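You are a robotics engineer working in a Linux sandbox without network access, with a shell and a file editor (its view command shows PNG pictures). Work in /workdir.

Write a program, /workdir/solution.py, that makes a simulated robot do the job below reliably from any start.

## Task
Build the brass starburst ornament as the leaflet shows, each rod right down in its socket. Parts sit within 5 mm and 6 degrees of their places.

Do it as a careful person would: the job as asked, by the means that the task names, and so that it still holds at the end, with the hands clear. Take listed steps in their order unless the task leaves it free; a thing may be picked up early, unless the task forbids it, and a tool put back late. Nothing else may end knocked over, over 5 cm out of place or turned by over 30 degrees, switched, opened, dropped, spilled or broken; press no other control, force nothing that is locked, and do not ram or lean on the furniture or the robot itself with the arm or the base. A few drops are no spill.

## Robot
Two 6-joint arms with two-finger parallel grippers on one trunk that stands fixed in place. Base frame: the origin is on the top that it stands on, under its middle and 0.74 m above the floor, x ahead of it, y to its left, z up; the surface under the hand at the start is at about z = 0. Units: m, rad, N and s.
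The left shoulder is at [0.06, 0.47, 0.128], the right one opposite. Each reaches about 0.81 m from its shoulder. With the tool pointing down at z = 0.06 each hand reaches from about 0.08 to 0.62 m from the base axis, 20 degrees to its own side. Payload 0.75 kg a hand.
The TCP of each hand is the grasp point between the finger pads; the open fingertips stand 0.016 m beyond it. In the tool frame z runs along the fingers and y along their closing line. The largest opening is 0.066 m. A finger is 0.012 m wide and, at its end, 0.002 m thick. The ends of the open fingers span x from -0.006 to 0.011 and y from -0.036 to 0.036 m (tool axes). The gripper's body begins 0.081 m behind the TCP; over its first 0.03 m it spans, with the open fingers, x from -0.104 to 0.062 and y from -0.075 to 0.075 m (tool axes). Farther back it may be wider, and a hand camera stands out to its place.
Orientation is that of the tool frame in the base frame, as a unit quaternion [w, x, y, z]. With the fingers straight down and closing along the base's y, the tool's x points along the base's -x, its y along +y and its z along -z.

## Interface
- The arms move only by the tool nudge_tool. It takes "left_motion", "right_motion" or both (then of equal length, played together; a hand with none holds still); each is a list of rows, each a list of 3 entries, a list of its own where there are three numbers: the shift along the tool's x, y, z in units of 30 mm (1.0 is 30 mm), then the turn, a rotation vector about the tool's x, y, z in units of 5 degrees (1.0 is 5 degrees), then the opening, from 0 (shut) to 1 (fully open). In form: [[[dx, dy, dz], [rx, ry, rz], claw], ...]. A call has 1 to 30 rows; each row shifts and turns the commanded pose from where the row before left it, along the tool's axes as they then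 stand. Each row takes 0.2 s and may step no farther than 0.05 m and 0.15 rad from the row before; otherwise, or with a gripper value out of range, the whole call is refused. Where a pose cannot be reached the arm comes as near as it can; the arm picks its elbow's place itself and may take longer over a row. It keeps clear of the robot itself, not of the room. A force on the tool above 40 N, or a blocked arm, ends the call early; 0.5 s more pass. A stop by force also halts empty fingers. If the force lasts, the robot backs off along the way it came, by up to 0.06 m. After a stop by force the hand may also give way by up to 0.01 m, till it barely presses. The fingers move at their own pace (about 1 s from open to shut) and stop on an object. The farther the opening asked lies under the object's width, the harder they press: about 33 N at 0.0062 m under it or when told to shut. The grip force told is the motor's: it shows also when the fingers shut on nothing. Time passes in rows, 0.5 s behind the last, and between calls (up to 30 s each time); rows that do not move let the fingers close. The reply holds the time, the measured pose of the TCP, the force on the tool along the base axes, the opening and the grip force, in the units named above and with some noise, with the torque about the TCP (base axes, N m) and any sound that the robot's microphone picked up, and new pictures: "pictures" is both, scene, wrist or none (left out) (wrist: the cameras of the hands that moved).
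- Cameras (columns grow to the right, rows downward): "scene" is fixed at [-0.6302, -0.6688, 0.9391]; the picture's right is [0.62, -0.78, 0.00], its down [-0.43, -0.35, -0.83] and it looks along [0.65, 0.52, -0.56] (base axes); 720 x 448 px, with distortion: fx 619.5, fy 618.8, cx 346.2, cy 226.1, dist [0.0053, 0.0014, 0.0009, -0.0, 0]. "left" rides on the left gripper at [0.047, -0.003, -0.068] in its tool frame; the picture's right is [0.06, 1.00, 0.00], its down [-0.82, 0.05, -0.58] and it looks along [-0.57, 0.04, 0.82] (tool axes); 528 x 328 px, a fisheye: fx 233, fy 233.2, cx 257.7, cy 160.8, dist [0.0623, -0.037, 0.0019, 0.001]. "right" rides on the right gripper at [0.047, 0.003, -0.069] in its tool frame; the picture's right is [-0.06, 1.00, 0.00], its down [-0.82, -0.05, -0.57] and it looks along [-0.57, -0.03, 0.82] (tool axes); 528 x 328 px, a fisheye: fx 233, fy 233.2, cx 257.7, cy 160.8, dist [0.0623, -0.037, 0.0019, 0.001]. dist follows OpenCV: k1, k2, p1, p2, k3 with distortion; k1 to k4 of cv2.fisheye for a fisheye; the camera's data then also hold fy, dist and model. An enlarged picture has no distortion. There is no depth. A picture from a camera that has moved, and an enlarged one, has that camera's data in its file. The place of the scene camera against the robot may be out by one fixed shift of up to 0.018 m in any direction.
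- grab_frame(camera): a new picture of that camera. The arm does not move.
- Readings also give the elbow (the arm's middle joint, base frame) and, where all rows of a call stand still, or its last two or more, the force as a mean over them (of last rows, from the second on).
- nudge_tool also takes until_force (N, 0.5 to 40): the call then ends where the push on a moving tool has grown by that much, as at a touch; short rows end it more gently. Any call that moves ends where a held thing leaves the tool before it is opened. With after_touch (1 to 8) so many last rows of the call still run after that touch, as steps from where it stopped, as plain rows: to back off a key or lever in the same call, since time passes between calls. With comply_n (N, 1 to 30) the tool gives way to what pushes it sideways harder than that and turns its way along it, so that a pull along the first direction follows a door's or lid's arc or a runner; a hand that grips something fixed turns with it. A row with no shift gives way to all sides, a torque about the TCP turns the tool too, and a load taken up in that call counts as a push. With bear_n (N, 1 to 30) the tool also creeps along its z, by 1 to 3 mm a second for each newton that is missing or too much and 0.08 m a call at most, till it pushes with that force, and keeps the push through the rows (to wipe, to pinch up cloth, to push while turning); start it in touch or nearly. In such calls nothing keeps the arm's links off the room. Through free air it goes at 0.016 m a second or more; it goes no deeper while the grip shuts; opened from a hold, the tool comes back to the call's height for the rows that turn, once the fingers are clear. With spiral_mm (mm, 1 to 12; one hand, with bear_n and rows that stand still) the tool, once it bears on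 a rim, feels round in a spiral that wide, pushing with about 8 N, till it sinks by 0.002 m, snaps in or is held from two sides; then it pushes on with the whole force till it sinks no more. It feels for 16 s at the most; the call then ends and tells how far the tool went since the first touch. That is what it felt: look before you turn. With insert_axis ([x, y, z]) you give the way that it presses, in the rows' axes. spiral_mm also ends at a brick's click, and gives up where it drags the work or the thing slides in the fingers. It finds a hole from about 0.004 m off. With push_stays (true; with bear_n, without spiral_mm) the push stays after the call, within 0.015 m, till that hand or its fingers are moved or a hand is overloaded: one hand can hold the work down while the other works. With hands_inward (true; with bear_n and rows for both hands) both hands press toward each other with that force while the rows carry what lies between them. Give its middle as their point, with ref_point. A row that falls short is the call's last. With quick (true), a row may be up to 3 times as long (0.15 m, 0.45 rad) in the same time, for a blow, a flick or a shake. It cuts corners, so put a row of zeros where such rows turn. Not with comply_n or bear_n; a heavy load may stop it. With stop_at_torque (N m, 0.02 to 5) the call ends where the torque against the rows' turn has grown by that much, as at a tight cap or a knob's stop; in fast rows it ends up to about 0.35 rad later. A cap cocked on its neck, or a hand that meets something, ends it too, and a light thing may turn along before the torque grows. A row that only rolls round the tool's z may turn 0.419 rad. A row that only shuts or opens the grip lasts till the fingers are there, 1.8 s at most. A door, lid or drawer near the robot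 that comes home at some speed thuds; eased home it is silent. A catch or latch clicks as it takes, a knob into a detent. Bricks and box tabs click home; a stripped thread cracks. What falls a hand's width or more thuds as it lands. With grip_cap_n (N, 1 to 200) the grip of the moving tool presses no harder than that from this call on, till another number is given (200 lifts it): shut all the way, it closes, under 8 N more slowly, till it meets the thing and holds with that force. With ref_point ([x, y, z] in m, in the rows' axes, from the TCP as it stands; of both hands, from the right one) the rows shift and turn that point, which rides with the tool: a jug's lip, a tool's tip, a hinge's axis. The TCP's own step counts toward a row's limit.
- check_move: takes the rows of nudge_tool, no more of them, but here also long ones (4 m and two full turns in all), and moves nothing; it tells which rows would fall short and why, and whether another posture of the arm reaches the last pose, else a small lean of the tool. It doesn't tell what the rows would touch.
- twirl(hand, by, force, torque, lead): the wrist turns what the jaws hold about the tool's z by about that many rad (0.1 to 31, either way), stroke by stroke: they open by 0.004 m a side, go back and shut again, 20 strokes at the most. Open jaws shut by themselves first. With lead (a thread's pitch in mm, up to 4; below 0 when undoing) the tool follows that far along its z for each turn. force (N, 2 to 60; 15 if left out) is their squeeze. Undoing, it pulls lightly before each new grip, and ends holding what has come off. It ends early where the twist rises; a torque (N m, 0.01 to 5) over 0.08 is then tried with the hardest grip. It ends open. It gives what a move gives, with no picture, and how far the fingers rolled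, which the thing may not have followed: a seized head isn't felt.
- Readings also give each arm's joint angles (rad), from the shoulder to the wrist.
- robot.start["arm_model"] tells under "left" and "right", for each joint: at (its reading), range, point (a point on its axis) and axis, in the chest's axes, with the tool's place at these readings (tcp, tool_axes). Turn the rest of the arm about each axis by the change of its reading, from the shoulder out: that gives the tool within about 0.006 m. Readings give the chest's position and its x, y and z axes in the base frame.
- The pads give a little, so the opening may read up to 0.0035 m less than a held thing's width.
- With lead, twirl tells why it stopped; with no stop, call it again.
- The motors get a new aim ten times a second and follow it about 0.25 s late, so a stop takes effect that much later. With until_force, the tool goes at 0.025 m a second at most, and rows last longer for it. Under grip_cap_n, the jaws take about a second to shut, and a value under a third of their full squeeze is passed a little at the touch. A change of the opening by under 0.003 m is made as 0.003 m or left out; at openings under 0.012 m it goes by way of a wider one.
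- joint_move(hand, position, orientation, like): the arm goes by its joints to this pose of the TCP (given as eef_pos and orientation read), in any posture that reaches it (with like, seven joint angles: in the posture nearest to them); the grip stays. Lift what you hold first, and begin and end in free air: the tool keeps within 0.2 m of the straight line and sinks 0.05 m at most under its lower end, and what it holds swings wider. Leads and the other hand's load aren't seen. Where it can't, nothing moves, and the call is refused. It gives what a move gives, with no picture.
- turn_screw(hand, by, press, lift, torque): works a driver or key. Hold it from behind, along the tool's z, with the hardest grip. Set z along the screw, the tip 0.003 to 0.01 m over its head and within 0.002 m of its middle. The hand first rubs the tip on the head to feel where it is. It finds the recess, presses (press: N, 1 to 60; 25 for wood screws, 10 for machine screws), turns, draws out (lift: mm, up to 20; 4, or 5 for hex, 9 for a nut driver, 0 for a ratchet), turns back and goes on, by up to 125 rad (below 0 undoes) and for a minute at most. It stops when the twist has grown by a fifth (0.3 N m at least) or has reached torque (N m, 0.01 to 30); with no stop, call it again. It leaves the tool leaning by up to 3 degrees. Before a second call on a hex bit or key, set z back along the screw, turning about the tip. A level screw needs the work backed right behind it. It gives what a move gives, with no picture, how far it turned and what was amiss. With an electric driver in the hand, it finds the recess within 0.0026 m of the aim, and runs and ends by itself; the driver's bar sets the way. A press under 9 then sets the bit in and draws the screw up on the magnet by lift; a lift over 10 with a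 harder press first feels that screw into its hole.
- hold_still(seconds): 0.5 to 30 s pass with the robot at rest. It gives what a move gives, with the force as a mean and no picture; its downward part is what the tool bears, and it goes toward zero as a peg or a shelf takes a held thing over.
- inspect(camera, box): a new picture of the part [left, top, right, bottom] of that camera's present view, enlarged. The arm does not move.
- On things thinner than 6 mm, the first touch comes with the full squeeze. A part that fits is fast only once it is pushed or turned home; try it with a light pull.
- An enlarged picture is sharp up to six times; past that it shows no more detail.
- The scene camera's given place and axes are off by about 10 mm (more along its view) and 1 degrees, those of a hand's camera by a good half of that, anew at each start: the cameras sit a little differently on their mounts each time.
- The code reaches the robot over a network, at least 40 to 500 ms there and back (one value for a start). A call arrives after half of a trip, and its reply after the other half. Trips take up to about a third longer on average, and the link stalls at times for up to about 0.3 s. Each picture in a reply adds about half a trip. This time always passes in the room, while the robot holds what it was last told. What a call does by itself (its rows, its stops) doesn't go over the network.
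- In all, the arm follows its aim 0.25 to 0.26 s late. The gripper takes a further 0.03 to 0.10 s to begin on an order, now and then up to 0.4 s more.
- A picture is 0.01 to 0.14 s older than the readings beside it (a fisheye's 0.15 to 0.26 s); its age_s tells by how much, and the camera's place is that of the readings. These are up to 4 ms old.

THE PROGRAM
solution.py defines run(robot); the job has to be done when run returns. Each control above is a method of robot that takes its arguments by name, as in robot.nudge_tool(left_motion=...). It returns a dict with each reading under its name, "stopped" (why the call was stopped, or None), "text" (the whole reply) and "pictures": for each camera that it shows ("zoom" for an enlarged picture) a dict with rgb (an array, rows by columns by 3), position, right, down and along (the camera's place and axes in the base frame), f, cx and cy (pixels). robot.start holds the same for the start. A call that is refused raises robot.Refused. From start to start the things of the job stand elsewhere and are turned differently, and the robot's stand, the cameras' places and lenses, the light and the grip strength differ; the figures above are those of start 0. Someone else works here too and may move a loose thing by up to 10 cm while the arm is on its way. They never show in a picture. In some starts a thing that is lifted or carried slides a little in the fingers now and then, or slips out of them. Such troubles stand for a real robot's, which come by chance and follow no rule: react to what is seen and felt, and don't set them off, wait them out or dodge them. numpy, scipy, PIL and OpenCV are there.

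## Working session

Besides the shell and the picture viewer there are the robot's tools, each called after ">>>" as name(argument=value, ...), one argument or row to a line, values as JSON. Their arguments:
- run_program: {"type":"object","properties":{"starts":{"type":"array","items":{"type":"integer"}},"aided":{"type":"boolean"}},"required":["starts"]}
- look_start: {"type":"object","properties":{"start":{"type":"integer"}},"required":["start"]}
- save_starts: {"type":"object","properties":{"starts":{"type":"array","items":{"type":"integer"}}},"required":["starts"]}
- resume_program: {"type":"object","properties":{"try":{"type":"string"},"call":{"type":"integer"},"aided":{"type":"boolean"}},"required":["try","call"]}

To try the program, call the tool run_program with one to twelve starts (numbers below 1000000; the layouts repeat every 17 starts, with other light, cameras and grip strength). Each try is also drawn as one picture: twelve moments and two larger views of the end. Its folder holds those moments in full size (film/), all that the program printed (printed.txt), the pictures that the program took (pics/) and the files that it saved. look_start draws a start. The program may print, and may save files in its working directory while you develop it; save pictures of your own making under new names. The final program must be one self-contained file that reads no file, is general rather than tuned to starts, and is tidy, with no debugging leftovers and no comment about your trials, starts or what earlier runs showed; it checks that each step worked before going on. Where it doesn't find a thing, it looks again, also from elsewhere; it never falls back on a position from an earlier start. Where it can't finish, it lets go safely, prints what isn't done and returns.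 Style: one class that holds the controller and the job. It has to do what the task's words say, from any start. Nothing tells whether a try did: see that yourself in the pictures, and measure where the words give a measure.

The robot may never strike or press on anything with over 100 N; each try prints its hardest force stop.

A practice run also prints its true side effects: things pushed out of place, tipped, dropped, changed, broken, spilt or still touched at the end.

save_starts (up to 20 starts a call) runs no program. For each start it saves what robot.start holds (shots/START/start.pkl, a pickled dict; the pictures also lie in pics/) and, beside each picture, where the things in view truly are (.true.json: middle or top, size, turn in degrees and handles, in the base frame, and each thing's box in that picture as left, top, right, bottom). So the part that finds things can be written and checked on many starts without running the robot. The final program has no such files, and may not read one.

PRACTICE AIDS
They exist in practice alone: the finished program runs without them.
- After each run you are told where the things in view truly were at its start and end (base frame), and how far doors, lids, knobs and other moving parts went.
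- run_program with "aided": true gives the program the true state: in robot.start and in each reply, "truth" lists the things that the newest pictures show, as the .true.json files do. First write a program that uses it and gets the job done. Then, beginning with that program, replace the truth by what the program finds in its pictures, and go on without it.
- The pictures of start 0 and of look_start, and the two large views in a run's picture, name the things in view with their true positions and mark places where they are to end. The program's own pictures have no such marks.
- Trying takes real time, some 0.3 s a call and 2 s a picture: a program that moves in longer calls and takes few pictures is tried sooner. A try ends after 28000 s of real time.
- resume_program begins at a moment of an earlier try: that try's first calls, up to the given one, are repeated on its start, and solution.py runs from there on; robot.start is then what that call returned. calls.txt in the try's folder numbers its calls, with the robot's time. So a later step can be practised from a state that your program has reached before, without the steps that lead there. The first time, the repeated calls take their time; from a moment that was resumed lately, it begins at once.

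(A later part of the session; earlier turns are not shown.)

```bash
cd /workdir/dev && cat models.py plan.py
```

```text
BALL_Z, BALL_R, STEM_R = 0.105, 0.0236, 0.0069
BASE_TOP, BASE_R, BASE_FILLET = -0.0555, 0.059, 0.0015
MOUTH, TUBE_R, LIP, BORE_R, CHAMFER = 0.046, 0.00526, 0.0006, 0.00334, 0.00144
RINGS = {"gold": [(0, 0)], "black": [(26, 60 * k) for k in range(6)], "white": [(52, 30 + 60 * k) for k in range(6)]}
KINDS = [kind for kind, sockets in RINGS.items() for _ in sockets]
AXES = np.array([spin(2, np.radians(a)) @ spin(1, np.radians(t)) @ UP for sockets in RINGS.values() for t, a in sockets])
LENGTH = {"gold": 0.15, "black": 0.125, "white": 0.1}
HEAD_R, HEAD_LENGTH, HEAD_FILLET, SHAFT_R, TIP_FILLET = 0.0073, 0.022, 0.0037, 0.0029, 0.0008
SEAT = 0.024
BLOCK_TOP, ROD_FOOT = 0.04, 0.008

def cylinder(origin, axis, length, radius):
    return np.r_[origin, axis, length, radius][None]

def rod_solid(T, kind, pad=0.0):
    """A rod's frame lies on its head's end, with z running to its tip."""
    return np.r_[cylinder(T[:3, 3] - pad * T[:3, 2], T[:3, 2], HEAD_LENGTH + 2 * pad, HEAD_R + pad),
                 cylinder(T[:3, 3], T[:3, 2], LENGTH[kind] + pad, SHAFT_R + pad)]

def seated(socket):
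    return pose(frame(-AXES[socket]), AXES[socket] * (SEAT + LENGTH[KINDS[socket]]))

STAND_SOLID = np.vstack([cylinder(np.zeros(3), a, MOUTH, TUBE_R) for a in AXES]
                        + [cylinder(UP * BASE_TOP, UP, -BASE_TOP, STEM_R),
                           cylinder(-UP * BALL_Z, UP, BALL_Z + BASE_TOP - BASE_FILLET, BASE_R - 0.0005)])

def stand_outline(eye, filled, others):
    """The stand's visible edges in its own frame (origin in the ball); the last column numbers the sockets."""
    parts = []
    for i, axis in enumerate(AXES):
        u = ring(axis, 20)
        bore = edge(axis * (MOUTH - CHAMFER) + BORE_R * u, np.cross(axis, u), u, 1)
        ray = unit(eye - bore[:, :3])
        slope = np.maximum(ray @ axis, 0.01)[:, None]
        open_to_eye = np.linalg.norm(BORE_R * u + (ray / slope - axis) * CHAMFER, axis=1) < TUBE_R - LIP - 0.0001
        E = np.vstack([bore[open_to_eye & (i not in filled)], end_outline(eye, axis * MOUTH, axis, TUBE_R, LIP, 28),
                       side_outline(eye, np.zeros(3), axis, TUBE_R, np.linspace(BALL_R + 0.003, MOUTH - 0.002, 9))])
        parts.append(np.c_[E, np.full(len(E), i)])
    u, k = ring(eye, 80), BALL_R / np.linalg.norm(eye)
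    out = unit(eye) * k + u * np.sqrt(1 - k * k)
    E = np.vstack([edge(BALL_R * out, np.cross(unit(eye), u), out),
                   end_outline(eye, UP * BASE_TOP, UP, BASE_R, BASE_FILLET, 200),
                   side_outline(eye, np.zeros(3), UP, BASE_R, np.linspace(0.004 - BALL_Z, BASE_TOP - 0.004, 12)),
                   side_outline(eye, np.zeros(3), UP, STEM_R, np.linspace(-0.047, -0.026, 8))])
    E = np.vstack(parts + [np.c_[E, np.full(len(E), -1)]])
    X = E[:, :3] + 0.0002 * E[:, 6:9]
    hit = ray_hits(X, eye, np.vstack([STAND_SOLID, *others]))
    own = np.flatnonzero(E[:, 10] >= 0)
    hit[own, E[own, 10].astype(int)] = False
    ahead = (X * unit(eye - X)).sum(1)
    return E[~hit.any(1) & ~((ahead < 0) & ((X * X).sum(1) - ahead ** 2 < BALL_R ** 2))]

def rod_outline(eye, kind, shown, others=()):
    """A rod's visible edges in its own frame, over the length that is shown."""
    o = np.zeros(3)
    head = np.vstack([end_outline(eye, o, -UP, HEAD_R, HEAD_FILLET, 64),
                      end_outline(eye, UP * HEAD_LENGTH, UP, HEAD_R, HEAD_FILLET, 64),
                      side_outline(eye, o, UP, HEAD_R, np.linspace(HEAD_FILLET, HEAD_LENGTH - HEAD_FILLET, 12))])
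    shaft = np.vstack([side_outline(eye, o, UP, SHAFT_R, np.arange(HEAD_LENGTH + 0.001, shown - 0.001, 0.002)),
                       end_outline(eye, UP * shown, UP, SHAFT_R, TIP_FILLET, 40)])
    solid = np.r_[cylinder(UP * 0.001, UP, HEAD_LENGTH - 0.002, HEAD_R), cylinder(o, UP, shown, SHAFT_R)]
    E = np.vstack([head[~ray_hits(head[:, :3], eye, solid[1:])[:, 0]], shaft[~ray_hits(shaft[:, :3], eye, solid[:1])[:, 0]]])
    return E[~ray_hits(E[:, :3], eye, np.vstack(others)).any(1)] if len(others) else E

def leaflet_outline():
    w, h = LEAFLET_SIZE
    corners = np.array([[-w / 2, 0, 0], [w / 2, 0, 0], [w / 2, h, 0], [-w / 2, h, 0]])
    return np.vstack([edge(a + np.outer(np.linspace(0.04, 0.96, 14), b - a), unit(b - a), np.cross(unit(b - a), UP))
                      for a, b in zip(corners, np.roll(corners, -1, 0))])

def moved_edges(T, E):
    return np.c_[apply(T, E[:, :3]), E[:, 3:6] @ T[:3, :3].T, E[:, 6:9] @ T[:3, :3].T, E[:, 9:]]

def moved_solids(T, solids):
    return np.c_[apply(T, solids[:, :3]), solids[:, 3:6] @ T[:3, :3].T, solids[:, 6:]]

def finger_corners(side, width):
    """In the tool frame: along the inner lower edge to the tip, across it, and back along the outer upper edge."""
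    return np.array([[-0.0099, 0.0028, -0.0142], [0.0007, -0.0001, 0.0158], [0.0106, -0.0001, 0.016],
                     [0.0106, 0.0015, 0.016], [0.0155, 0.0129, -0.009]]) * [1, side, 1] + [0, side * width / 2, 0]

def finger_outline(width):
    parts = []
    for s in (1, -1):
        c = finger_corners(s, width)
        for a, b, out, n in zip(c, c[1:], ([-1, -s, 0], [0, -s, 0.3], [1, 0, 1], [1, s, 1]), (18, 16, 4, 24)):
            parts.append(edge(a + np.outer(np.linspace(0.1, 0.9, n), b - a), unit(b - a), unit(out), 1))
    return np.vstack(parts)

def behind_fingers(eye, X, width, pad=0.001):
    """Which points (tool frame) the fingers hide from the eye, taking them as a screen through their outline."""
    flat = lambda P: np.c_[-(P - eye)[:, 0], (P - eye)[:, 1]] / np.maximum((P - eye)[:, 2:], 1e-3)
    p, hidden = flat(X), np.zeros(len(X), bool)
    for s in (1, -1):
        c = flat(finger_corners(s, width) + [pad, -s * pad, 0])
        inside = np.ones(len(X), bool)
        for a, b in zip(c, c[1:]):
            inside &= s * ((b - a)[0] * (p - a)[:, 1] - (b - a)[1] * (p - a)[:, 0]) <= 0
        hidden |= inside
    return hidden & (X[:, 2] > 0.012)

def hunt(view, outline, guesses, reach, keep):
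    """Slides each guess's outline over the picture by up to reach pixels; gives the poses that match best."""
    if "maps" not in view:
        view["maps"] = []
        for a in np.arange(8) * np.pi / 4:
            g = view["gx"] * np.float32(np.cos(a)) + view["gy"] * np.float32(np.sin(a))
            light = g.mean(2)
            for e in (np.hypot(light, 2 * np.linalg.norm(g - light[..., None], axis=2)), np.maximum(light, 0) * 2):
                e = cv2.resize(e / (e + 0.6), None, fx=1 / 3, fy=1 / 3, interpolation=cv2.INTER_AREA)
                view["maps"].append(cv2.GaussianBlur(e, (0, 0), 0.8) - cv2.GaussianBlur(e, (0, 0), 4) * 0.8)
    r = int(reach / 3) + 1
    maps = np.pad(np.array(view["maps"]), ((0, 0), (2 * r, 2 * r), (2 * r, 2 * r)))
    found = []
    for T in guesses:
        E = outline(T)
        _, px, n = trace(view, T, E)
        use = in_view(view, px, 4 - 3 * r)
        layer = 2 * (np.round(np.arctan2(n[:, 1], n[:, 0]) / (np.pi / 4)).astype(int) % 8) + (E[:, 9] > 0)
        score = np.zeros((2 * r + 1, 2 * r + 1), np.float32)
        for (x, y), k in zip(np.round((px[use] - 1) / 3).astype(int) + r, layer[use]):
            score += maps[k, y:y + 2 * r + 1, x:x + 2 * r + 1]
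        dy, dx = np.unravel_index(score.argmax(), score.shape)
        moved = T.copy()
        depth = np.mean(apply(T, E[:, :3])[:, 2]) if len(E) else 0
        moved[:2, 3] += np.array([dx - r, dy - r]) * 3 * depth / view["f"]
        found.append((float(score.max()) / np.sqrt(max(len(E), 1)), moved))
    return [T for _, T in sorted(found, key=lambda f: -f[0])[:keep]]

def slant_of(grip):
    return np.arctan2(grip[0, 2], grip[2, 2])

def swung(grip, angles):
    """A rod's poses in the tool after it has swung about its head, between the pads."""
    pivot = apply(grip, UP * HEAD_LENGTH / 2)
    T = np.tile(pose(p=pivot), np.shape(angles) + (1, 1))
    T[..., :3, :3] = spin(1, angles)
    return T @ pose(p=-pivot) @ pose(frame(grip[:3, 2], np.cross([0, 1, 0], grip[:3, 2])), grip[:3, 3])

def likely_tips(view, mount, grip, kind):
    """Scans along a held rod's image for cross edges that end a smooth stretch: how clear each is, and its grip."""
    eye, w = mount[:3, 3], np.linspace(-0.9, 0.9, 21)
    sight = apply(grip, UP * HEAD_LENGTH / 2) - eye
    end_on = np.arctan2(sight[0], sight[2]) - slant_of(grip)
    side = -np.sign(end_on)
    grips = swung(grip, end_on + side * np.radians(np.arange(0, 85, 0.05)))
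    arc = np.stack([side * SHAFT_R * np.cos(w), SHAFT_R * np.sin(w), np.full(21, LENGTH[kind] - 0.0003), np.ones(21)])
    X = np.swapaxes(grips @ arc, 1, 2)[..., :3]
    px = project(view, apply(inv(mount), X))
    d = np.float32(unit(np.gradient(px, axis=0)))
    g = (sample(view["gx"], px) * d[..., :1] + sample(view["gy"], px) * d[..., 1:]).mean(1)
    light = g.mean(1)
    bare = in_view(view, px).all(1) & ~ray_hits(X[:, 10], eye, rod_solid(grip, kind, 0.0002)[:1])[:, 0]
    strength = np.hypot(light, 2 * np.linalg.norm(g - light[:, None], axis=1)) * bare
    behind = np.lib.stride_tricks.sliding_window_view(strength[:-21], 120).max(1)
    clearness = strength[140:] * bare[100:-40] / (behind + 0.05)
    return [(clearness[i], grips[140 + i]) for i, _ in peaks(np.float32(clearness[:, None] - 1), 21, 4)]

JOINT_LOW = np.array([-3.0, -1.7, 0.3, -2.6, 0.25, -2.95])
JOINT_HIGH = np.array([3.0, 1.18, 3.0, 2.6, 2.16, 2.95])
FULL_SPAN = 0.601
FULL_OPENING, NEAR_OPENING = 0.066, 0.032
GRIP_POINT, TIP_GRIP_POINT = np.array([0.003, 0.0, 0.004]), np.array([0.0055, 0.0, 0.01])
ROOM_LOW, ROOM_HIGH = np.array([-0.3, -0.68, 0.0]), np.array([0.68, 0.555, 1.0])
LEAFLET_SIZE = np.array([0.42, 0.325])
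LEAFLET_LEAN = np.radians(54.5)

def capsule(a, b, radius):
    return np.r_[a, b, radius][None]

def rod_capsules(T, kind):
    return np.r_[capsule(apply(T, UP * 0.005), apply(T, UP * (HEAD_LENGTH - 0.005)), HEAD_R + 0.0005),
                 capsule(T[:3, 3], apply(T, UP * LENGTH[kind]), SHAFT_R)]

MAST = np.r_[capsule([0, 0, 0], [0, 0, 0.06], 0.052), capsule([0.005, 0, 0.08], [-0.18, 0, 0.59], 0.024),
             capsule([-0.16, 0, 0.66], [-0.08, 0, 0.68], 0.09)]
BODY = np.array([[x, y, -0.101, 0.022] for x in (-0.025, 0.01, 0.043) for y in (-0.056, -0.028, 0, 0.028, 0.056)]
                + [[x, y, z, 0.024] for x in (-0.055, -0.088) for y in (-0.012, 0.012) for z in (-0.104, -0.135)]
                + [[0.047, 0, -0.072, 0.016], [0, 0, -0.135, 0.04], [0, 0, -0.17, 0.04], [0, 0, -0.205, 0.045]])
FINGER = np.array([[0.004, 0.002, 0.011, 0.007], [0.003, 0.004, 0.0, 0.01], [0.003, 0.007, -0.015, 0.014],
                   [0.003, 0.012, -0.035, 0.019], [0.003, 0.018, -0.058, 0.025]])

def hand_spheres(width):
    return np.vstack([BODY] + [(FINGER + [0, width / 2, 0, 0]) * [1, s, 1, 1] for s in (1, -1)])

def rod_spheres(T, kind):
    stations = np.linspace(HEAD_LENGTH, LENGTH[kind] - SHAFT_R, 14)
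    return np.c_[apply(T, np.outer(stations, UP)), np.full(len(stations), SHAFT_R + 0.0005)]

def gaps(centres, radii, capsules):
    """Smallest gap between each sphere and the capsules."""
    A, D = capsules[:, :3], capsules[:, 3:6] - capsules[:, :3]
    square = (D * D).sum(1) + 1e-12
    along = centres @ D.T - (A * D).sum(1)
    t = np.clip(along / square, 0, 1)
    apart = (centres * centres).sum(-1)[..., None] - 2 * centres @ A.T + (A * A).sum(1) - 2 * t * along + t * t * square
    return (np.sqrt(np.maximum(apart, 0)) - capsules[:, 6]).min(-1) - radii

def grip_of(slant, point=GRIP_POINT):
    """A rod's pose in the tool when its head is held with the shaft slanting so far to the camera's side."""
    R = spin(1, np.radians(slant))
    return pose(R, point - R[:, 2] * HEAD_LENGTH / 2)

def box_gaps(centres, radii, place, half):
    out = abs(apply(inv(place), centres)) - half
    return np.linalg.norm(np.maximum(out, 0), axis=-1) + np.minimum(out.max(-1), 0) - radii

def shifted(T, offset):
    T = T.copy()
    T[..., :3, 3] += offset
    return T

def between(A, B, step=0.01):
    w = turn_of(inv(A) @ B)
    n = int(np.ceil(max(np.linalg.norm(B[:3, 3] - A[:3, 3]) / step, np.linalg.norm(w) / (4 * step), 1)))
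    return np.array([pose(A[:3, :3] @ turn(w * t), A[:3, 3] * (1 - t) + B[:3, 3] * t) for t in np.arange(1, n + 1) / n])

def top_view(view, camera, xs, ys, height):
    """The picture's log colours laid out on a level grid at this height, and where the grid is in view."""
    X = np.stack([*np.meshgrid(xs, ys, indexing="ij"), np.full((len(xs), len(ys)), height)], -1)
    Y = apply(inv(camera), X)
    px = project(view, Y)
    return sample(view["log"], px), in_view(view, px) & (Y[..., 2] > 0.5 * np.linalg.norm(Y, axis=-1))

def peaks(score, spacing, count):
    top = (score >= cv2.dilate(score, np.ones((spacing, spacing), np.uint8))) & (score > 0)
    return np.argwhere(top)[np.argsort(-score[top])][:count]

ROLLS = np.array([pose(spin(2, a)) for a in np.arange(24) * np.pi / 12])
# A held rod's tip shows either beyond the fingertips or, slanting far the other way, in the gap between the fingers.
SLANTS = {"gold": (0, 6, 12, 16, -50, -57), "black": (0, 6, 12, 16, 20, -50, -57), "white": (0, 6, 12, 18, 24, -52, -58)}
LYING_SLANTS = (-54, -60, -68, -76)
HOVER = 0.01

def steep(excess):
    """A cost that is 1 where a margin is just kept, and grows quickly beyond."""
    return np.exp(np.minimum(excess / 0.005, 20))
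```

```bash
cd /workdir/dev && cat ctl.py
```

```text
class Trouble(Exception):
    """A step did not work out."""


class Starburst:
    """Drives both arms and builds the ornament."""

    BAND = np.array([4.4, 7.5, 7.5, 2.0, 1.6, 4.2]) * 1e-3
    TRIM = np.array([12, 20, 24, 12, 12, 12]) * 1e-3

    def __init__(self, robot):
        self.robot = robot
        self.q, self.width, self.force = {}, {}, {}
        self.read(robot.start)
        self.command = {hand: forward(hand, self.q[hand]) for hand in SIDE}
        self.trim = {hand: np.zeros(6) for hand in SIDE}
        self.claw = {hand: FULL_OPENING for hand in SIDE}
        self.lens = {hand: view_of(robot.start["pictures"][hand]) for hand in SIDE}
        self.mount = {hand: inv(self.command[hand]) @ self.place_of(robot.start["pictures"][hand]) for hand in SIDE}
        # Per arm: joint offsets, base shift and camera twist; then the stand's x, y and turn.
        spread = np.r_[0.025, 0.025, 0.025, 0.04, 0.04, 0.04, [0.002] * 3, [0.007] * 3]
        self.state = np.zeros(27)
        self.covariance = np.diag(np.r_[spread, spread, 1, 1, 1] ** 2)
        self.stand_known = False
        self.boxes = {}
        self.stock = []
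        self.held = {hand: None for hand in SIDE}
        self.filled = set()
        self.random = np.random.default_rng(0)

    # Readings and the model of the arms

    def read(self, reply):
        for hand in SIDE:
            q = np.delete(np.asarray(reply[hand + "_joint angles"], float), 2)
            place = forward(hand, q)[:3, 3]
            J = (forward(hand, q + 1e-5 * np.eye(6))[:, :3, 3] - place).T / 1e-5
            self.q[hand] = q + J.T @ np.linalg.solve(J @ J.T + 0.05 * np.eye(3), reply[hand + "_eef_pos"] - place)
            self.width[hand] = reply[hand + "_grip_width"]
            self.force[hand] = np.array(reply[hand + "_force"])
        return reply

    @staticmethod
    def place_of(picture):
        axes = Rotation.from_matrix(np.c_[picture["right"], picture["down"], picture["along"]])
        return pose(axes.as_matrix(), picture["position"])

    def errors(self, hand, state=None):
        x = (self.state if state is None else state)[:24].reshape(2, 12)[list(SIDE).index(hand)]
        return x[:6], x[6:9], pose(turn(x[9:]))

    def tool(self, hand, q=None, state=None):
        offsets, shift, twist = self.errors(hand, state)
        return shifted(forward(hand, (self.q[hand] if q is None else q) + offsets) @ twist, shift)

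    def joints(self, hand, T):
        """Readings that put the tool at these poses, and how much reach is to spare (below 0: out of reach)."""
        offsets, shift, twist = self.errors(hand)
        q, span = backward(hand, shifted(T, -shift) @ inv(twist))
        q = q - offsets
        slack = np.minimum(q - JOINT_LOW, JOINT_HIGH - q).min(-1)
        return q, np.minimum(FULL_SPAN - span, 0.1 * slack)

    def camera(self, hand, state=None):
        return self.tool(hand, state=state) @ self.mount[hand]

    def stand(self, state=None):
        x, y, yaw = (self.state if state is None else state)[24:]
        return pose(spin(2, yaw), [x, y, BALL_Z])

    def learn(self, hand, seen, information):
        """Refines the arm's errors and the stand's place from one sight of the stand (an iterated Kalman step)."""
        def miss(state):
            T = inv(self.camera(hand, state)) @ self.stand(state)
            return np.r_[turn_of(seen[:3, :3] @ T[:3, :3].T), seen[:3, 3] - T[:3, 3]]

        noise = 4 * np.linalg.inv(information) + np.linalg.inv(doubt(0.3, 0.0007))
        x = self.state
        for _ in range(3):
            r = miss(x)
            J = np.array([(r - miss(x + 1e-6 * e)) / 1e-6 for e in np.eye(len(x))]).T
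            gain = self.covariance @ J.T @ np.linalg.inv(J @ self.covariance @ J.T + noise)
            x = self.state + gain @ (r + J @ (x - self.state))
        self.state = x
        self.covariance = self.covariance - gain @ J @ self.covariance
        self.covariance = (self.covariance + self.covariance.T) / 2

    # Moving

    def play(self, hand, poses, **options):
        """Sends the commanded poses as rows."""
        rows, ends, last = [], [], self.command[hand]
        for goal in poses:
            for T in between(last, goal, 0.033):
                step = inv(last) @ T
                rows.append([(step[:3, 3] / 0.03).tolist(), (np.degrees(turn_of(step)) / 5).tolist(),
                             self.claw[hand] / FULL_OPENING])
                ends.append(T)
                last = T
        for i in range(0, len(rows), 30):
            reply = self.read(self.robot.nudge_tool(**{hand + "_motion": rows[i:i + 30]}, **options))
            if reply["stopped"]:
                self.command[hand] = forward(hand, self.q[hand])
                raise Trouble(reply["stopped"])
            self.command[hand] = ends[min(i + 30, len(rows)) - 1]

    def sag(self, hand, q):
        _, wrist, T = chain(hand, q)
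        lever = np.linalg.norm((wrist + 0.08 * T[..., :3, 2] - shoulder(hand))[..., :2], axis=-1)
        return np.array([0, 0.0, -0.009, 0, -0.0015, 0]) + np.multiply.outer(lever, [0, -0.04, 0, 0, 0, 0])

    def follow(self, hand, path, rest=0, **options):
        """Runs through joint readings, leading each joint by its sag and its friction."""
        path = np.atleast_2d(path)
        steps = np.diff(np.vstack([self.q[hand], path]), axis=0)
        lead, aims = np.zeros(6), []
        for q, step in zip(path, steps):
            lead = np.clip(lead + step / 0.002, -1, 1)
            aims.append(q + self.sag(hand, q) + self.trim[hand] + lead * self.BAND)
        self.play(hand, forward(hand, np.array(aims + aims[-1:] * rest)), **options)

    def glide(self, hand, T, step=0.01, **options):
        """Moves the tool in a straight line."""
        self.follow(hand, self.joints(hand, between(self.tool(hand), T, step))[0], **options)

    def settle(self, hand, T, point, within, axis=UP, tries=8):
        """Corrects until a point of the tool is this near its place across the axis. Gives what is left."""
        for i in range(tries + 1):
            now = self.tool(hand)
            off = apply(T, point) - apply(now, point)
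            along = off @ T[:3, :3] @ axis
            across = np.sqrt(max(off @ off - along ** 2, 0))
            if i == tries or (across < within and abs(along) < 3 * within
                              and np.linalg.norm(turn_of(inv(now) @ T)) < 0.012):
                return across
            goal = self.joints(hand, T)[0]
            self.follow(hand, goal)
            self.trim[hand] = np.clip(self.trim[hand] + 0.5 * (goal - self.q[hand]), -self.TRIM, self.TRIM)

    def set_claw(self, hand, width, **options):
        self.claw[hand] = width
        self.play(hand, [self.command[hand]] * 3, **options)

    # Keeping clear

    def obstacles(self, hand, ignore=None, arms=True):
        parts = [MAST] + [capsule(shoulder(h) - 0.1 * UP, shoulder(h), 0.1) for h in SIDE]
        if arms:
            other = "left" if hand == "right" else "right"
            elbow, wrist, T = chain(other, self.q[other])
            parts += [capsule(elbow, wrist, 0.05), capsule(wrist, apply(T, -0.06 * UP), 0.06)]
            parts += [capsule(apply(T, p), apply(T, -0.11 * UP), 0.045)
                      for p in ([0, 0.06, -0.08], [0, -0.06, -0.08], [-0.08, 0, -0.12], [0, 0, -0.02])]
        if self.stand_known:
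            S = self.stand()
            parts += [capsule(S[:3, 3], apply(S, a * (MOUTH - TUBE_R)), TUBE_R + 0.001) for a in AXES]
            parts += [capsule(S[:3, 3], S[:3, 3] - 0.05 * UP, BALL_R)]
            parts += [capsule(apply(S, 0.036 * u - 0.08 * UP), apply(S, -0.036 * u - 0.08 * UP), 0.03) for u in ring(UP, 12)[:6]]
            parts += [rod_capsules(S @ seated(i), KINDS[i]) for i in self.filled]
        parts += [rod_capsules(rod.pose, rod.kind) for rod in self.stock if rod is not ignore]
        return np.vstack(parts)

    def clearance(self, hand, q, spheres, obstacles, low=False):
        """Smallest gap to the surroundings for each posture; when low, the fingers may come down to the table."""
        offsets, shift, _ = self.errors(hand)
        elbow, wrist, _ = chain(hand, q + offsets)
        T = self.tool(hand, q)
        t = np.linspace(0, 0.85, 6)[:, None]
        centres = np.concatenate([spheres[:, :3] @ np.swapaxes(T[..., :3, :3], -1, -2) + T[..., None, :3, 3],
                                  elbow[..., None, :] * (1 - t) + wrist[..., None, :] * t + shift], -2)
        radii = np.r_[spheres[:, 3], [0.04] * 6]
        gap = np.minimum(centres - ROOM_LOW, ROOM_HIGH - centres).min(-1) - radii
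        gap[..., :len(spheres)] += 0.03 * (low & (spheres[:, 2] > -0.06))
        for place, half in self.boxes.values():
            gap = np.minimum(gap, box_gaps(centres, radii, place, half))
        return np.minimum(gap, gaps(centres, radii, obstacles)).min(-1)

    def load(self, hand):
        spheres = hand_spheres(max(self.width[hand], self.claw[hand]))
        return np.vstack([spheres, rod_spheres(*self.held[hand])]) if self.held[hand] else spheres

    def travel(self, hand, T):
        """Goes to a tool pose by the shortest way found that keeps clear of everything known."""
        start, (goal, spare) = self.q[hand], self.joints(hand, T)
        if spare < -0.004:
            raise Trouble("a pose is out of reach")
        spheres, obstacles = self.load(hand), self.obstacles(hand)
        weights = np.array([0.5, 0.5, 0.4, 0.2, 0.3, 0.12])
        ends = self.clearance(hand, np.array([start, goal]), spheres, obstacles)

        def leg(a, b, step):
            n = int(np.ceil(np.linalg.norm((b - a) * weights) / step + 1e-6))
            return a + np.outer(np.arange(1, n + 1) / n, b - a)

        def route(corners, step):
            return np.vstack([leg(a, b, step) for a, b in zip(corners, corners[1:])])

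        def shortfall(corners):
            path = route(corners, 0.01)
            wanted = np.minimum(*[np.minimum(end - 0.002 + 0.25 * np.linalg.norm((path - q) * weights, axis=1), 0.03)
                                  for q, end in zip((start, goal), ends)])
            return max((wanted - self.clearance(hand, path, spheres, obstacles)).max(), 0), len(path) * 0.01

        best = None
        for attempt in range(300):
            corners = [start, goal]
            if attempt:
                lifts = [shifted(P, self.random.uniform(0, 0.12) * unit(
                    UP * self.random.uniform() - P[:3, 2] * self.random.uniform() + 0.3 * self.random.normal(size=3)))
                         for P in (self.tool(hand), T)]
                vias, room = self.joints(hand, np.array(lifts))
                vias = list(vias[room > 0])
                if attempt > 60 and attempt % 2:
                    middle = (start + goal) / 2 + self.random.normal(size=6) * 0.2 + [0, -0.15, 0, 0, 0, 0]
                    vias.insert(int(room[0] > 0), np.clip(middle, JOINT_LOW, JOINT_HIGH))
                corners = [start, *vias, goal]
            short, length = shortfall(corners)
            if best is None or 30 * short + length < best[0]:
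                best = 30 * short + length, short, corners
            if best[1] == 0 and (attempt == 0 or attempt >= 25):
                break
        if best[1] > 0.02:
            raise Trouble("found no clear way")
        self.follow(hand, route(best[2], 0.025), rest=1)

    def home(self, hand):
        return pose(frame([-0.2, 0, -1], [-1, 0, 0]), [0.27, 0.32 * SIDE[hand], 0.31])

    # Seeing

    def glance(self, camera, blur=0.8):
        picture = self.robot.grab_frame(camera=camera)["pictures"][camera]
        return view_of(picture, blur), self.camera(camera) if camera in SIDE else self.place_of(picture)

    def zoom(self, hand, points, margin):
        """An enlarged picture that holds these points (base frame), as far as the hand's camera sees them."""
        lens = self.lens[hand]
        px = np.clip(project(lens, apply(inv(self.camera(hand)), points)), 0, lens["size"])
        half = min(max(np.ptp(px, axis=0).max() / 2 + margin, 38), lens["size"][1] / 2)
        middle = np.clip((px.min(0) + px.max(0)) / 2, half, lens["size"] - half)
        box = [float(v) for v in np.r_[middle - half, middle + half]]
        return view_of(self.robot.inspect(camera=hand, box=box)["pictures"]["zoom"])

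    def unhidden(self, hand, T, E):
        """The outline points (of a thing at T in the camera) that the hand's fingers leave in sight."""
        mount = self.mount[hand]
        return E[~behind_fingers(mount[:3, 3], apply(mount @ T, E[:, :3]), self.width[hand])]

    def calibrate_camera(self, hand):
        """Finds where the camera truly sits from how it sees the fingertips."""
        given, best = inv(self.mount[hand]), (0, None)
        for width in (0.05, 0.033, 0.06, 0.04):
            self.set_claw(hand, width)
            E = finger_outline(self.width[hand])
            view = self.zoom(hand, apply(self.tool(hand), E[:, :3]), 15)
            guesses = [shifted(given, UP * d) for d in np.arange(-0.03, 0.031, 0.003)]
            for T in hunt(view, lambda T: E, guesses, 110, 4):
                T, _ = fit(view, lambda T: E, T, given, doubt(0.4, 0.008), (5, 4, 3, 2, 2, 1.5, 1.5))
                best = max(best, (support(view, T, E), T), key=lambda b: b[0])
            if best[0] > 0.9:
                break
        if best[0] < 0.6:
            raise Trouble(f"could not see the {hand} fingertips")
        self.mount[hand] = inv(best[1])
        self.note("mount", hand, best[0], self.mount[hand][:3, 3] * 1000)

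    def stand_edges(self, hand, filled):
        """The stand's outline for a pose in this hand's camera, less what rods and fingers hide."""
        def outline(T):
            others = [rod_solid(seated(i), KINDS[i], 0.0008) for i in filled]
            if self.held[hand]:
                grip, kind = self.held[hand]
                others.append(rod_solid(inv(self.mount[hand] @ T) @ grip, kind, 0.0008))
            return self.unhidden(hand, T, stand_outline(inv(T)[:3, 3], filled, others))
        return outline

    def zoom_on_hub(self, hand, S, margin=6):
        points = apply(S, np.vstack([AXES * (MOUTH + 0.005), -BALL_R * UP]))
        return self.zoom(hand, points, margin)

    def match_stand(self, hand, view, guesses, reach, information):
        """The best fit of the stand near these guesses (base frame): its support, pose in the camera, information."""
        outline = self.stand_edges(hand, self.filled)

        def crown(T):
            E = outline(T)
            return E[(E[:, 10] >= 0) & (np.linalg.norm(E[:, :3], axis=1) > 0.036)]

        guesses = [inv(self.camera(hand)) @ S for S in guesses]
        results = []
        for T in hunt(view, crown, guesses, reach, 3) if reach else guesses:
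            start = T
            if reach:
                T, _ = fit(view, crown, T, start, information, (4, 3))
            T, H = fit(view, outline, T, start, information, (5, 4, 3, 2.5, 2, 1.5, 1.5, 1.5))
            results.append((support(view, T, outline(T), 70), T, H))
            if results[-1][0] > 0.68:
                break
        return max(results, key=lambda r: r[0])

    def see_stand(self, hand, margin=6, reach=110):
        """Measures the stand from where the hand is; None where it is not about where it was."""
        S = self.stand()
        view = self.zoom_on_hub(hand, S, margin)
        score, T, H = self.match_stand(hand, view, [S], 0, doubt(1, 0.003) if reach else doubt(0.6, 0.002))
        if score < 0.62 and reach:
            eye = self.camera(hand)[:3, 3]
            guesses = [shifted(S @ pose(spin(2, a)), k * (S[:3, 3] - eye)) for k in (-0.05, 0, 0.05) for a in (-0.07, 0, 0.07)]
            score, T, H = max((score, T, H), self.match_stand(hand, view, guesses, reach, doubt(3, 0.012)), key=lambda r: r[0])
        seen = self.camera(hand) @ T
        self.note("stand", hand, score, (seen[:3, 3] - S[:3, 3]) * 1000, np.degrees(turn_of(seen @ inv(S))), view=view, items=[(T, self.stand_edges(hand, self.filled)(T))])
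        if score < 0.5:
            return None
        self.learn(hand, T, H)
        return self.camera(hand) @ T

    def lookouts(self, hand, target, distance, tilts, spheres=None):
        """Reachable, clear tool poses that point at the target from this far, roomiest first."""
        poses = []
        for tilt in np.radians(tilts):
            for azimuth in np.arange(12 if tilt else 1) * np.pi / 6:
                d = spin(2, azimuth) @ spin(1, tilt) @ UP
                poses += [pose(frame(-d, [-1, 0.01, 0]) @ spin(2, roll), target + d * distance) for roll in np.arange(8) * np.pi / 4]
        poses = np.array(poses)
        q, spare = self.joints(hand, poses)
        gap = self.clearance(hand, q, self.load(hand), self.obstacles(hand))
        good = (spare > 0.004) & (gap > 0.025)
        cost = np.linalg.norm((q - self.q[hand]) * [1, 1, 1, 0.5, 0.5, 0.3], axis=1) - 10 * np.minimum(gap, 0.06)
        return poses[good][np.argsort(cost[good])]

    def stand_candidates(self):
        """Places where the three cameras see a brass-coloured lump at the hub's height."""
        xs, ys = np.arange(-0.05, 0.6, 0.004), np.arange(-0.4, 0.4, 0.004)
        total = 0
        for camera in ("scene", *SIDE):
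            colours, valid = top_view(*self.glance(camera), xs, ys, BALL_Z + 0.015)
            yellow = colours[..., 1] - colours[..., 2]
            yellow = np.where(valid, np.clip(yellow - np.median(yellow[valid]) - 0.12, 0, 0.4), 0).astype(np.float32)
            total = total + cv2.GaussianBlur(yellow, (0, 0), 5) - cv2.GaussianBlur(yellow, (0, 0), 14)
        return [np.array([xs[i], ys[j], BALL_Z]) for i, j in peaks(np.float32(total), 21, 3)]

    def find_stand(self, hand):
        """Searches the table for the stand and measures it afresh."""
        self.stand_known = False
        for place in self.stand_candidates():
            self.note("candidate", place)
            for T in self.lookouts(hand, place, 0.2, (0, 15, 30))[:1]:
                self.travel(hand, T)
                view = self.zoom_on_hub(hand, pose(p=place), 30)
                eye = self.camera(hand)[:3, 3]
                guesses = [pose(spin(2, a), place + k * (place - eye)) for k in (-0.04, 0.04) for a in np.radians(np.arange(0, 60, 6))]
                score, T, H = self.match_stand(hand, view, guesses, 170, doubt(4, 0.015))
                self.note("first", score, view=view, items=[(T, self.stand_edges(hand, self.filled)(T))])
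                if score > 0.55:
                    S = self.camera(hand) @ T
                    self.state[24:] = S[0, 3], S[1, 3], np.arctan2(S[1, 0], S[0, 0])
                    self.covariance[24:], self.covariance[:, 24:] = 0, 0
                    self.covariance[24:, 24:] = np.diag([0.05, 0.05, 0.3]) ** 2
                    self.learn(hand, T, H)
                    self.stand_known = True
                    return
        raise Trouble("could not find the stand")

    def calibrate_arm(self, hand):
        """Looks at the stand from several unlike postures, so that the arm's errors show."""
        visited = []
        for tilts in ((15, 30), (40,), (40,), (25, 40)):
            poses = self.lookouts(hand, self.stand()[:3, 3], 0.18, tilts)
            poses = poses[poses[:, 0, 3] - HAND * poses[:, 0, 2] < self.state[24] + 0.12]
            if not len(poses):
                continue
            q = self.joints(hand, poses)[0]
            novelty = np.min([np.linalg.norm((q - v) * [2, 2, 1, 1, 1, 0.4], axis=1) for v in visited], 0) if visited else [0]
            self.travel(hand, poses[np.argmax(novelty)])
            self.see_stand(hand, 10 if visited else 25)
            visited.append(self.q[hand])
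```

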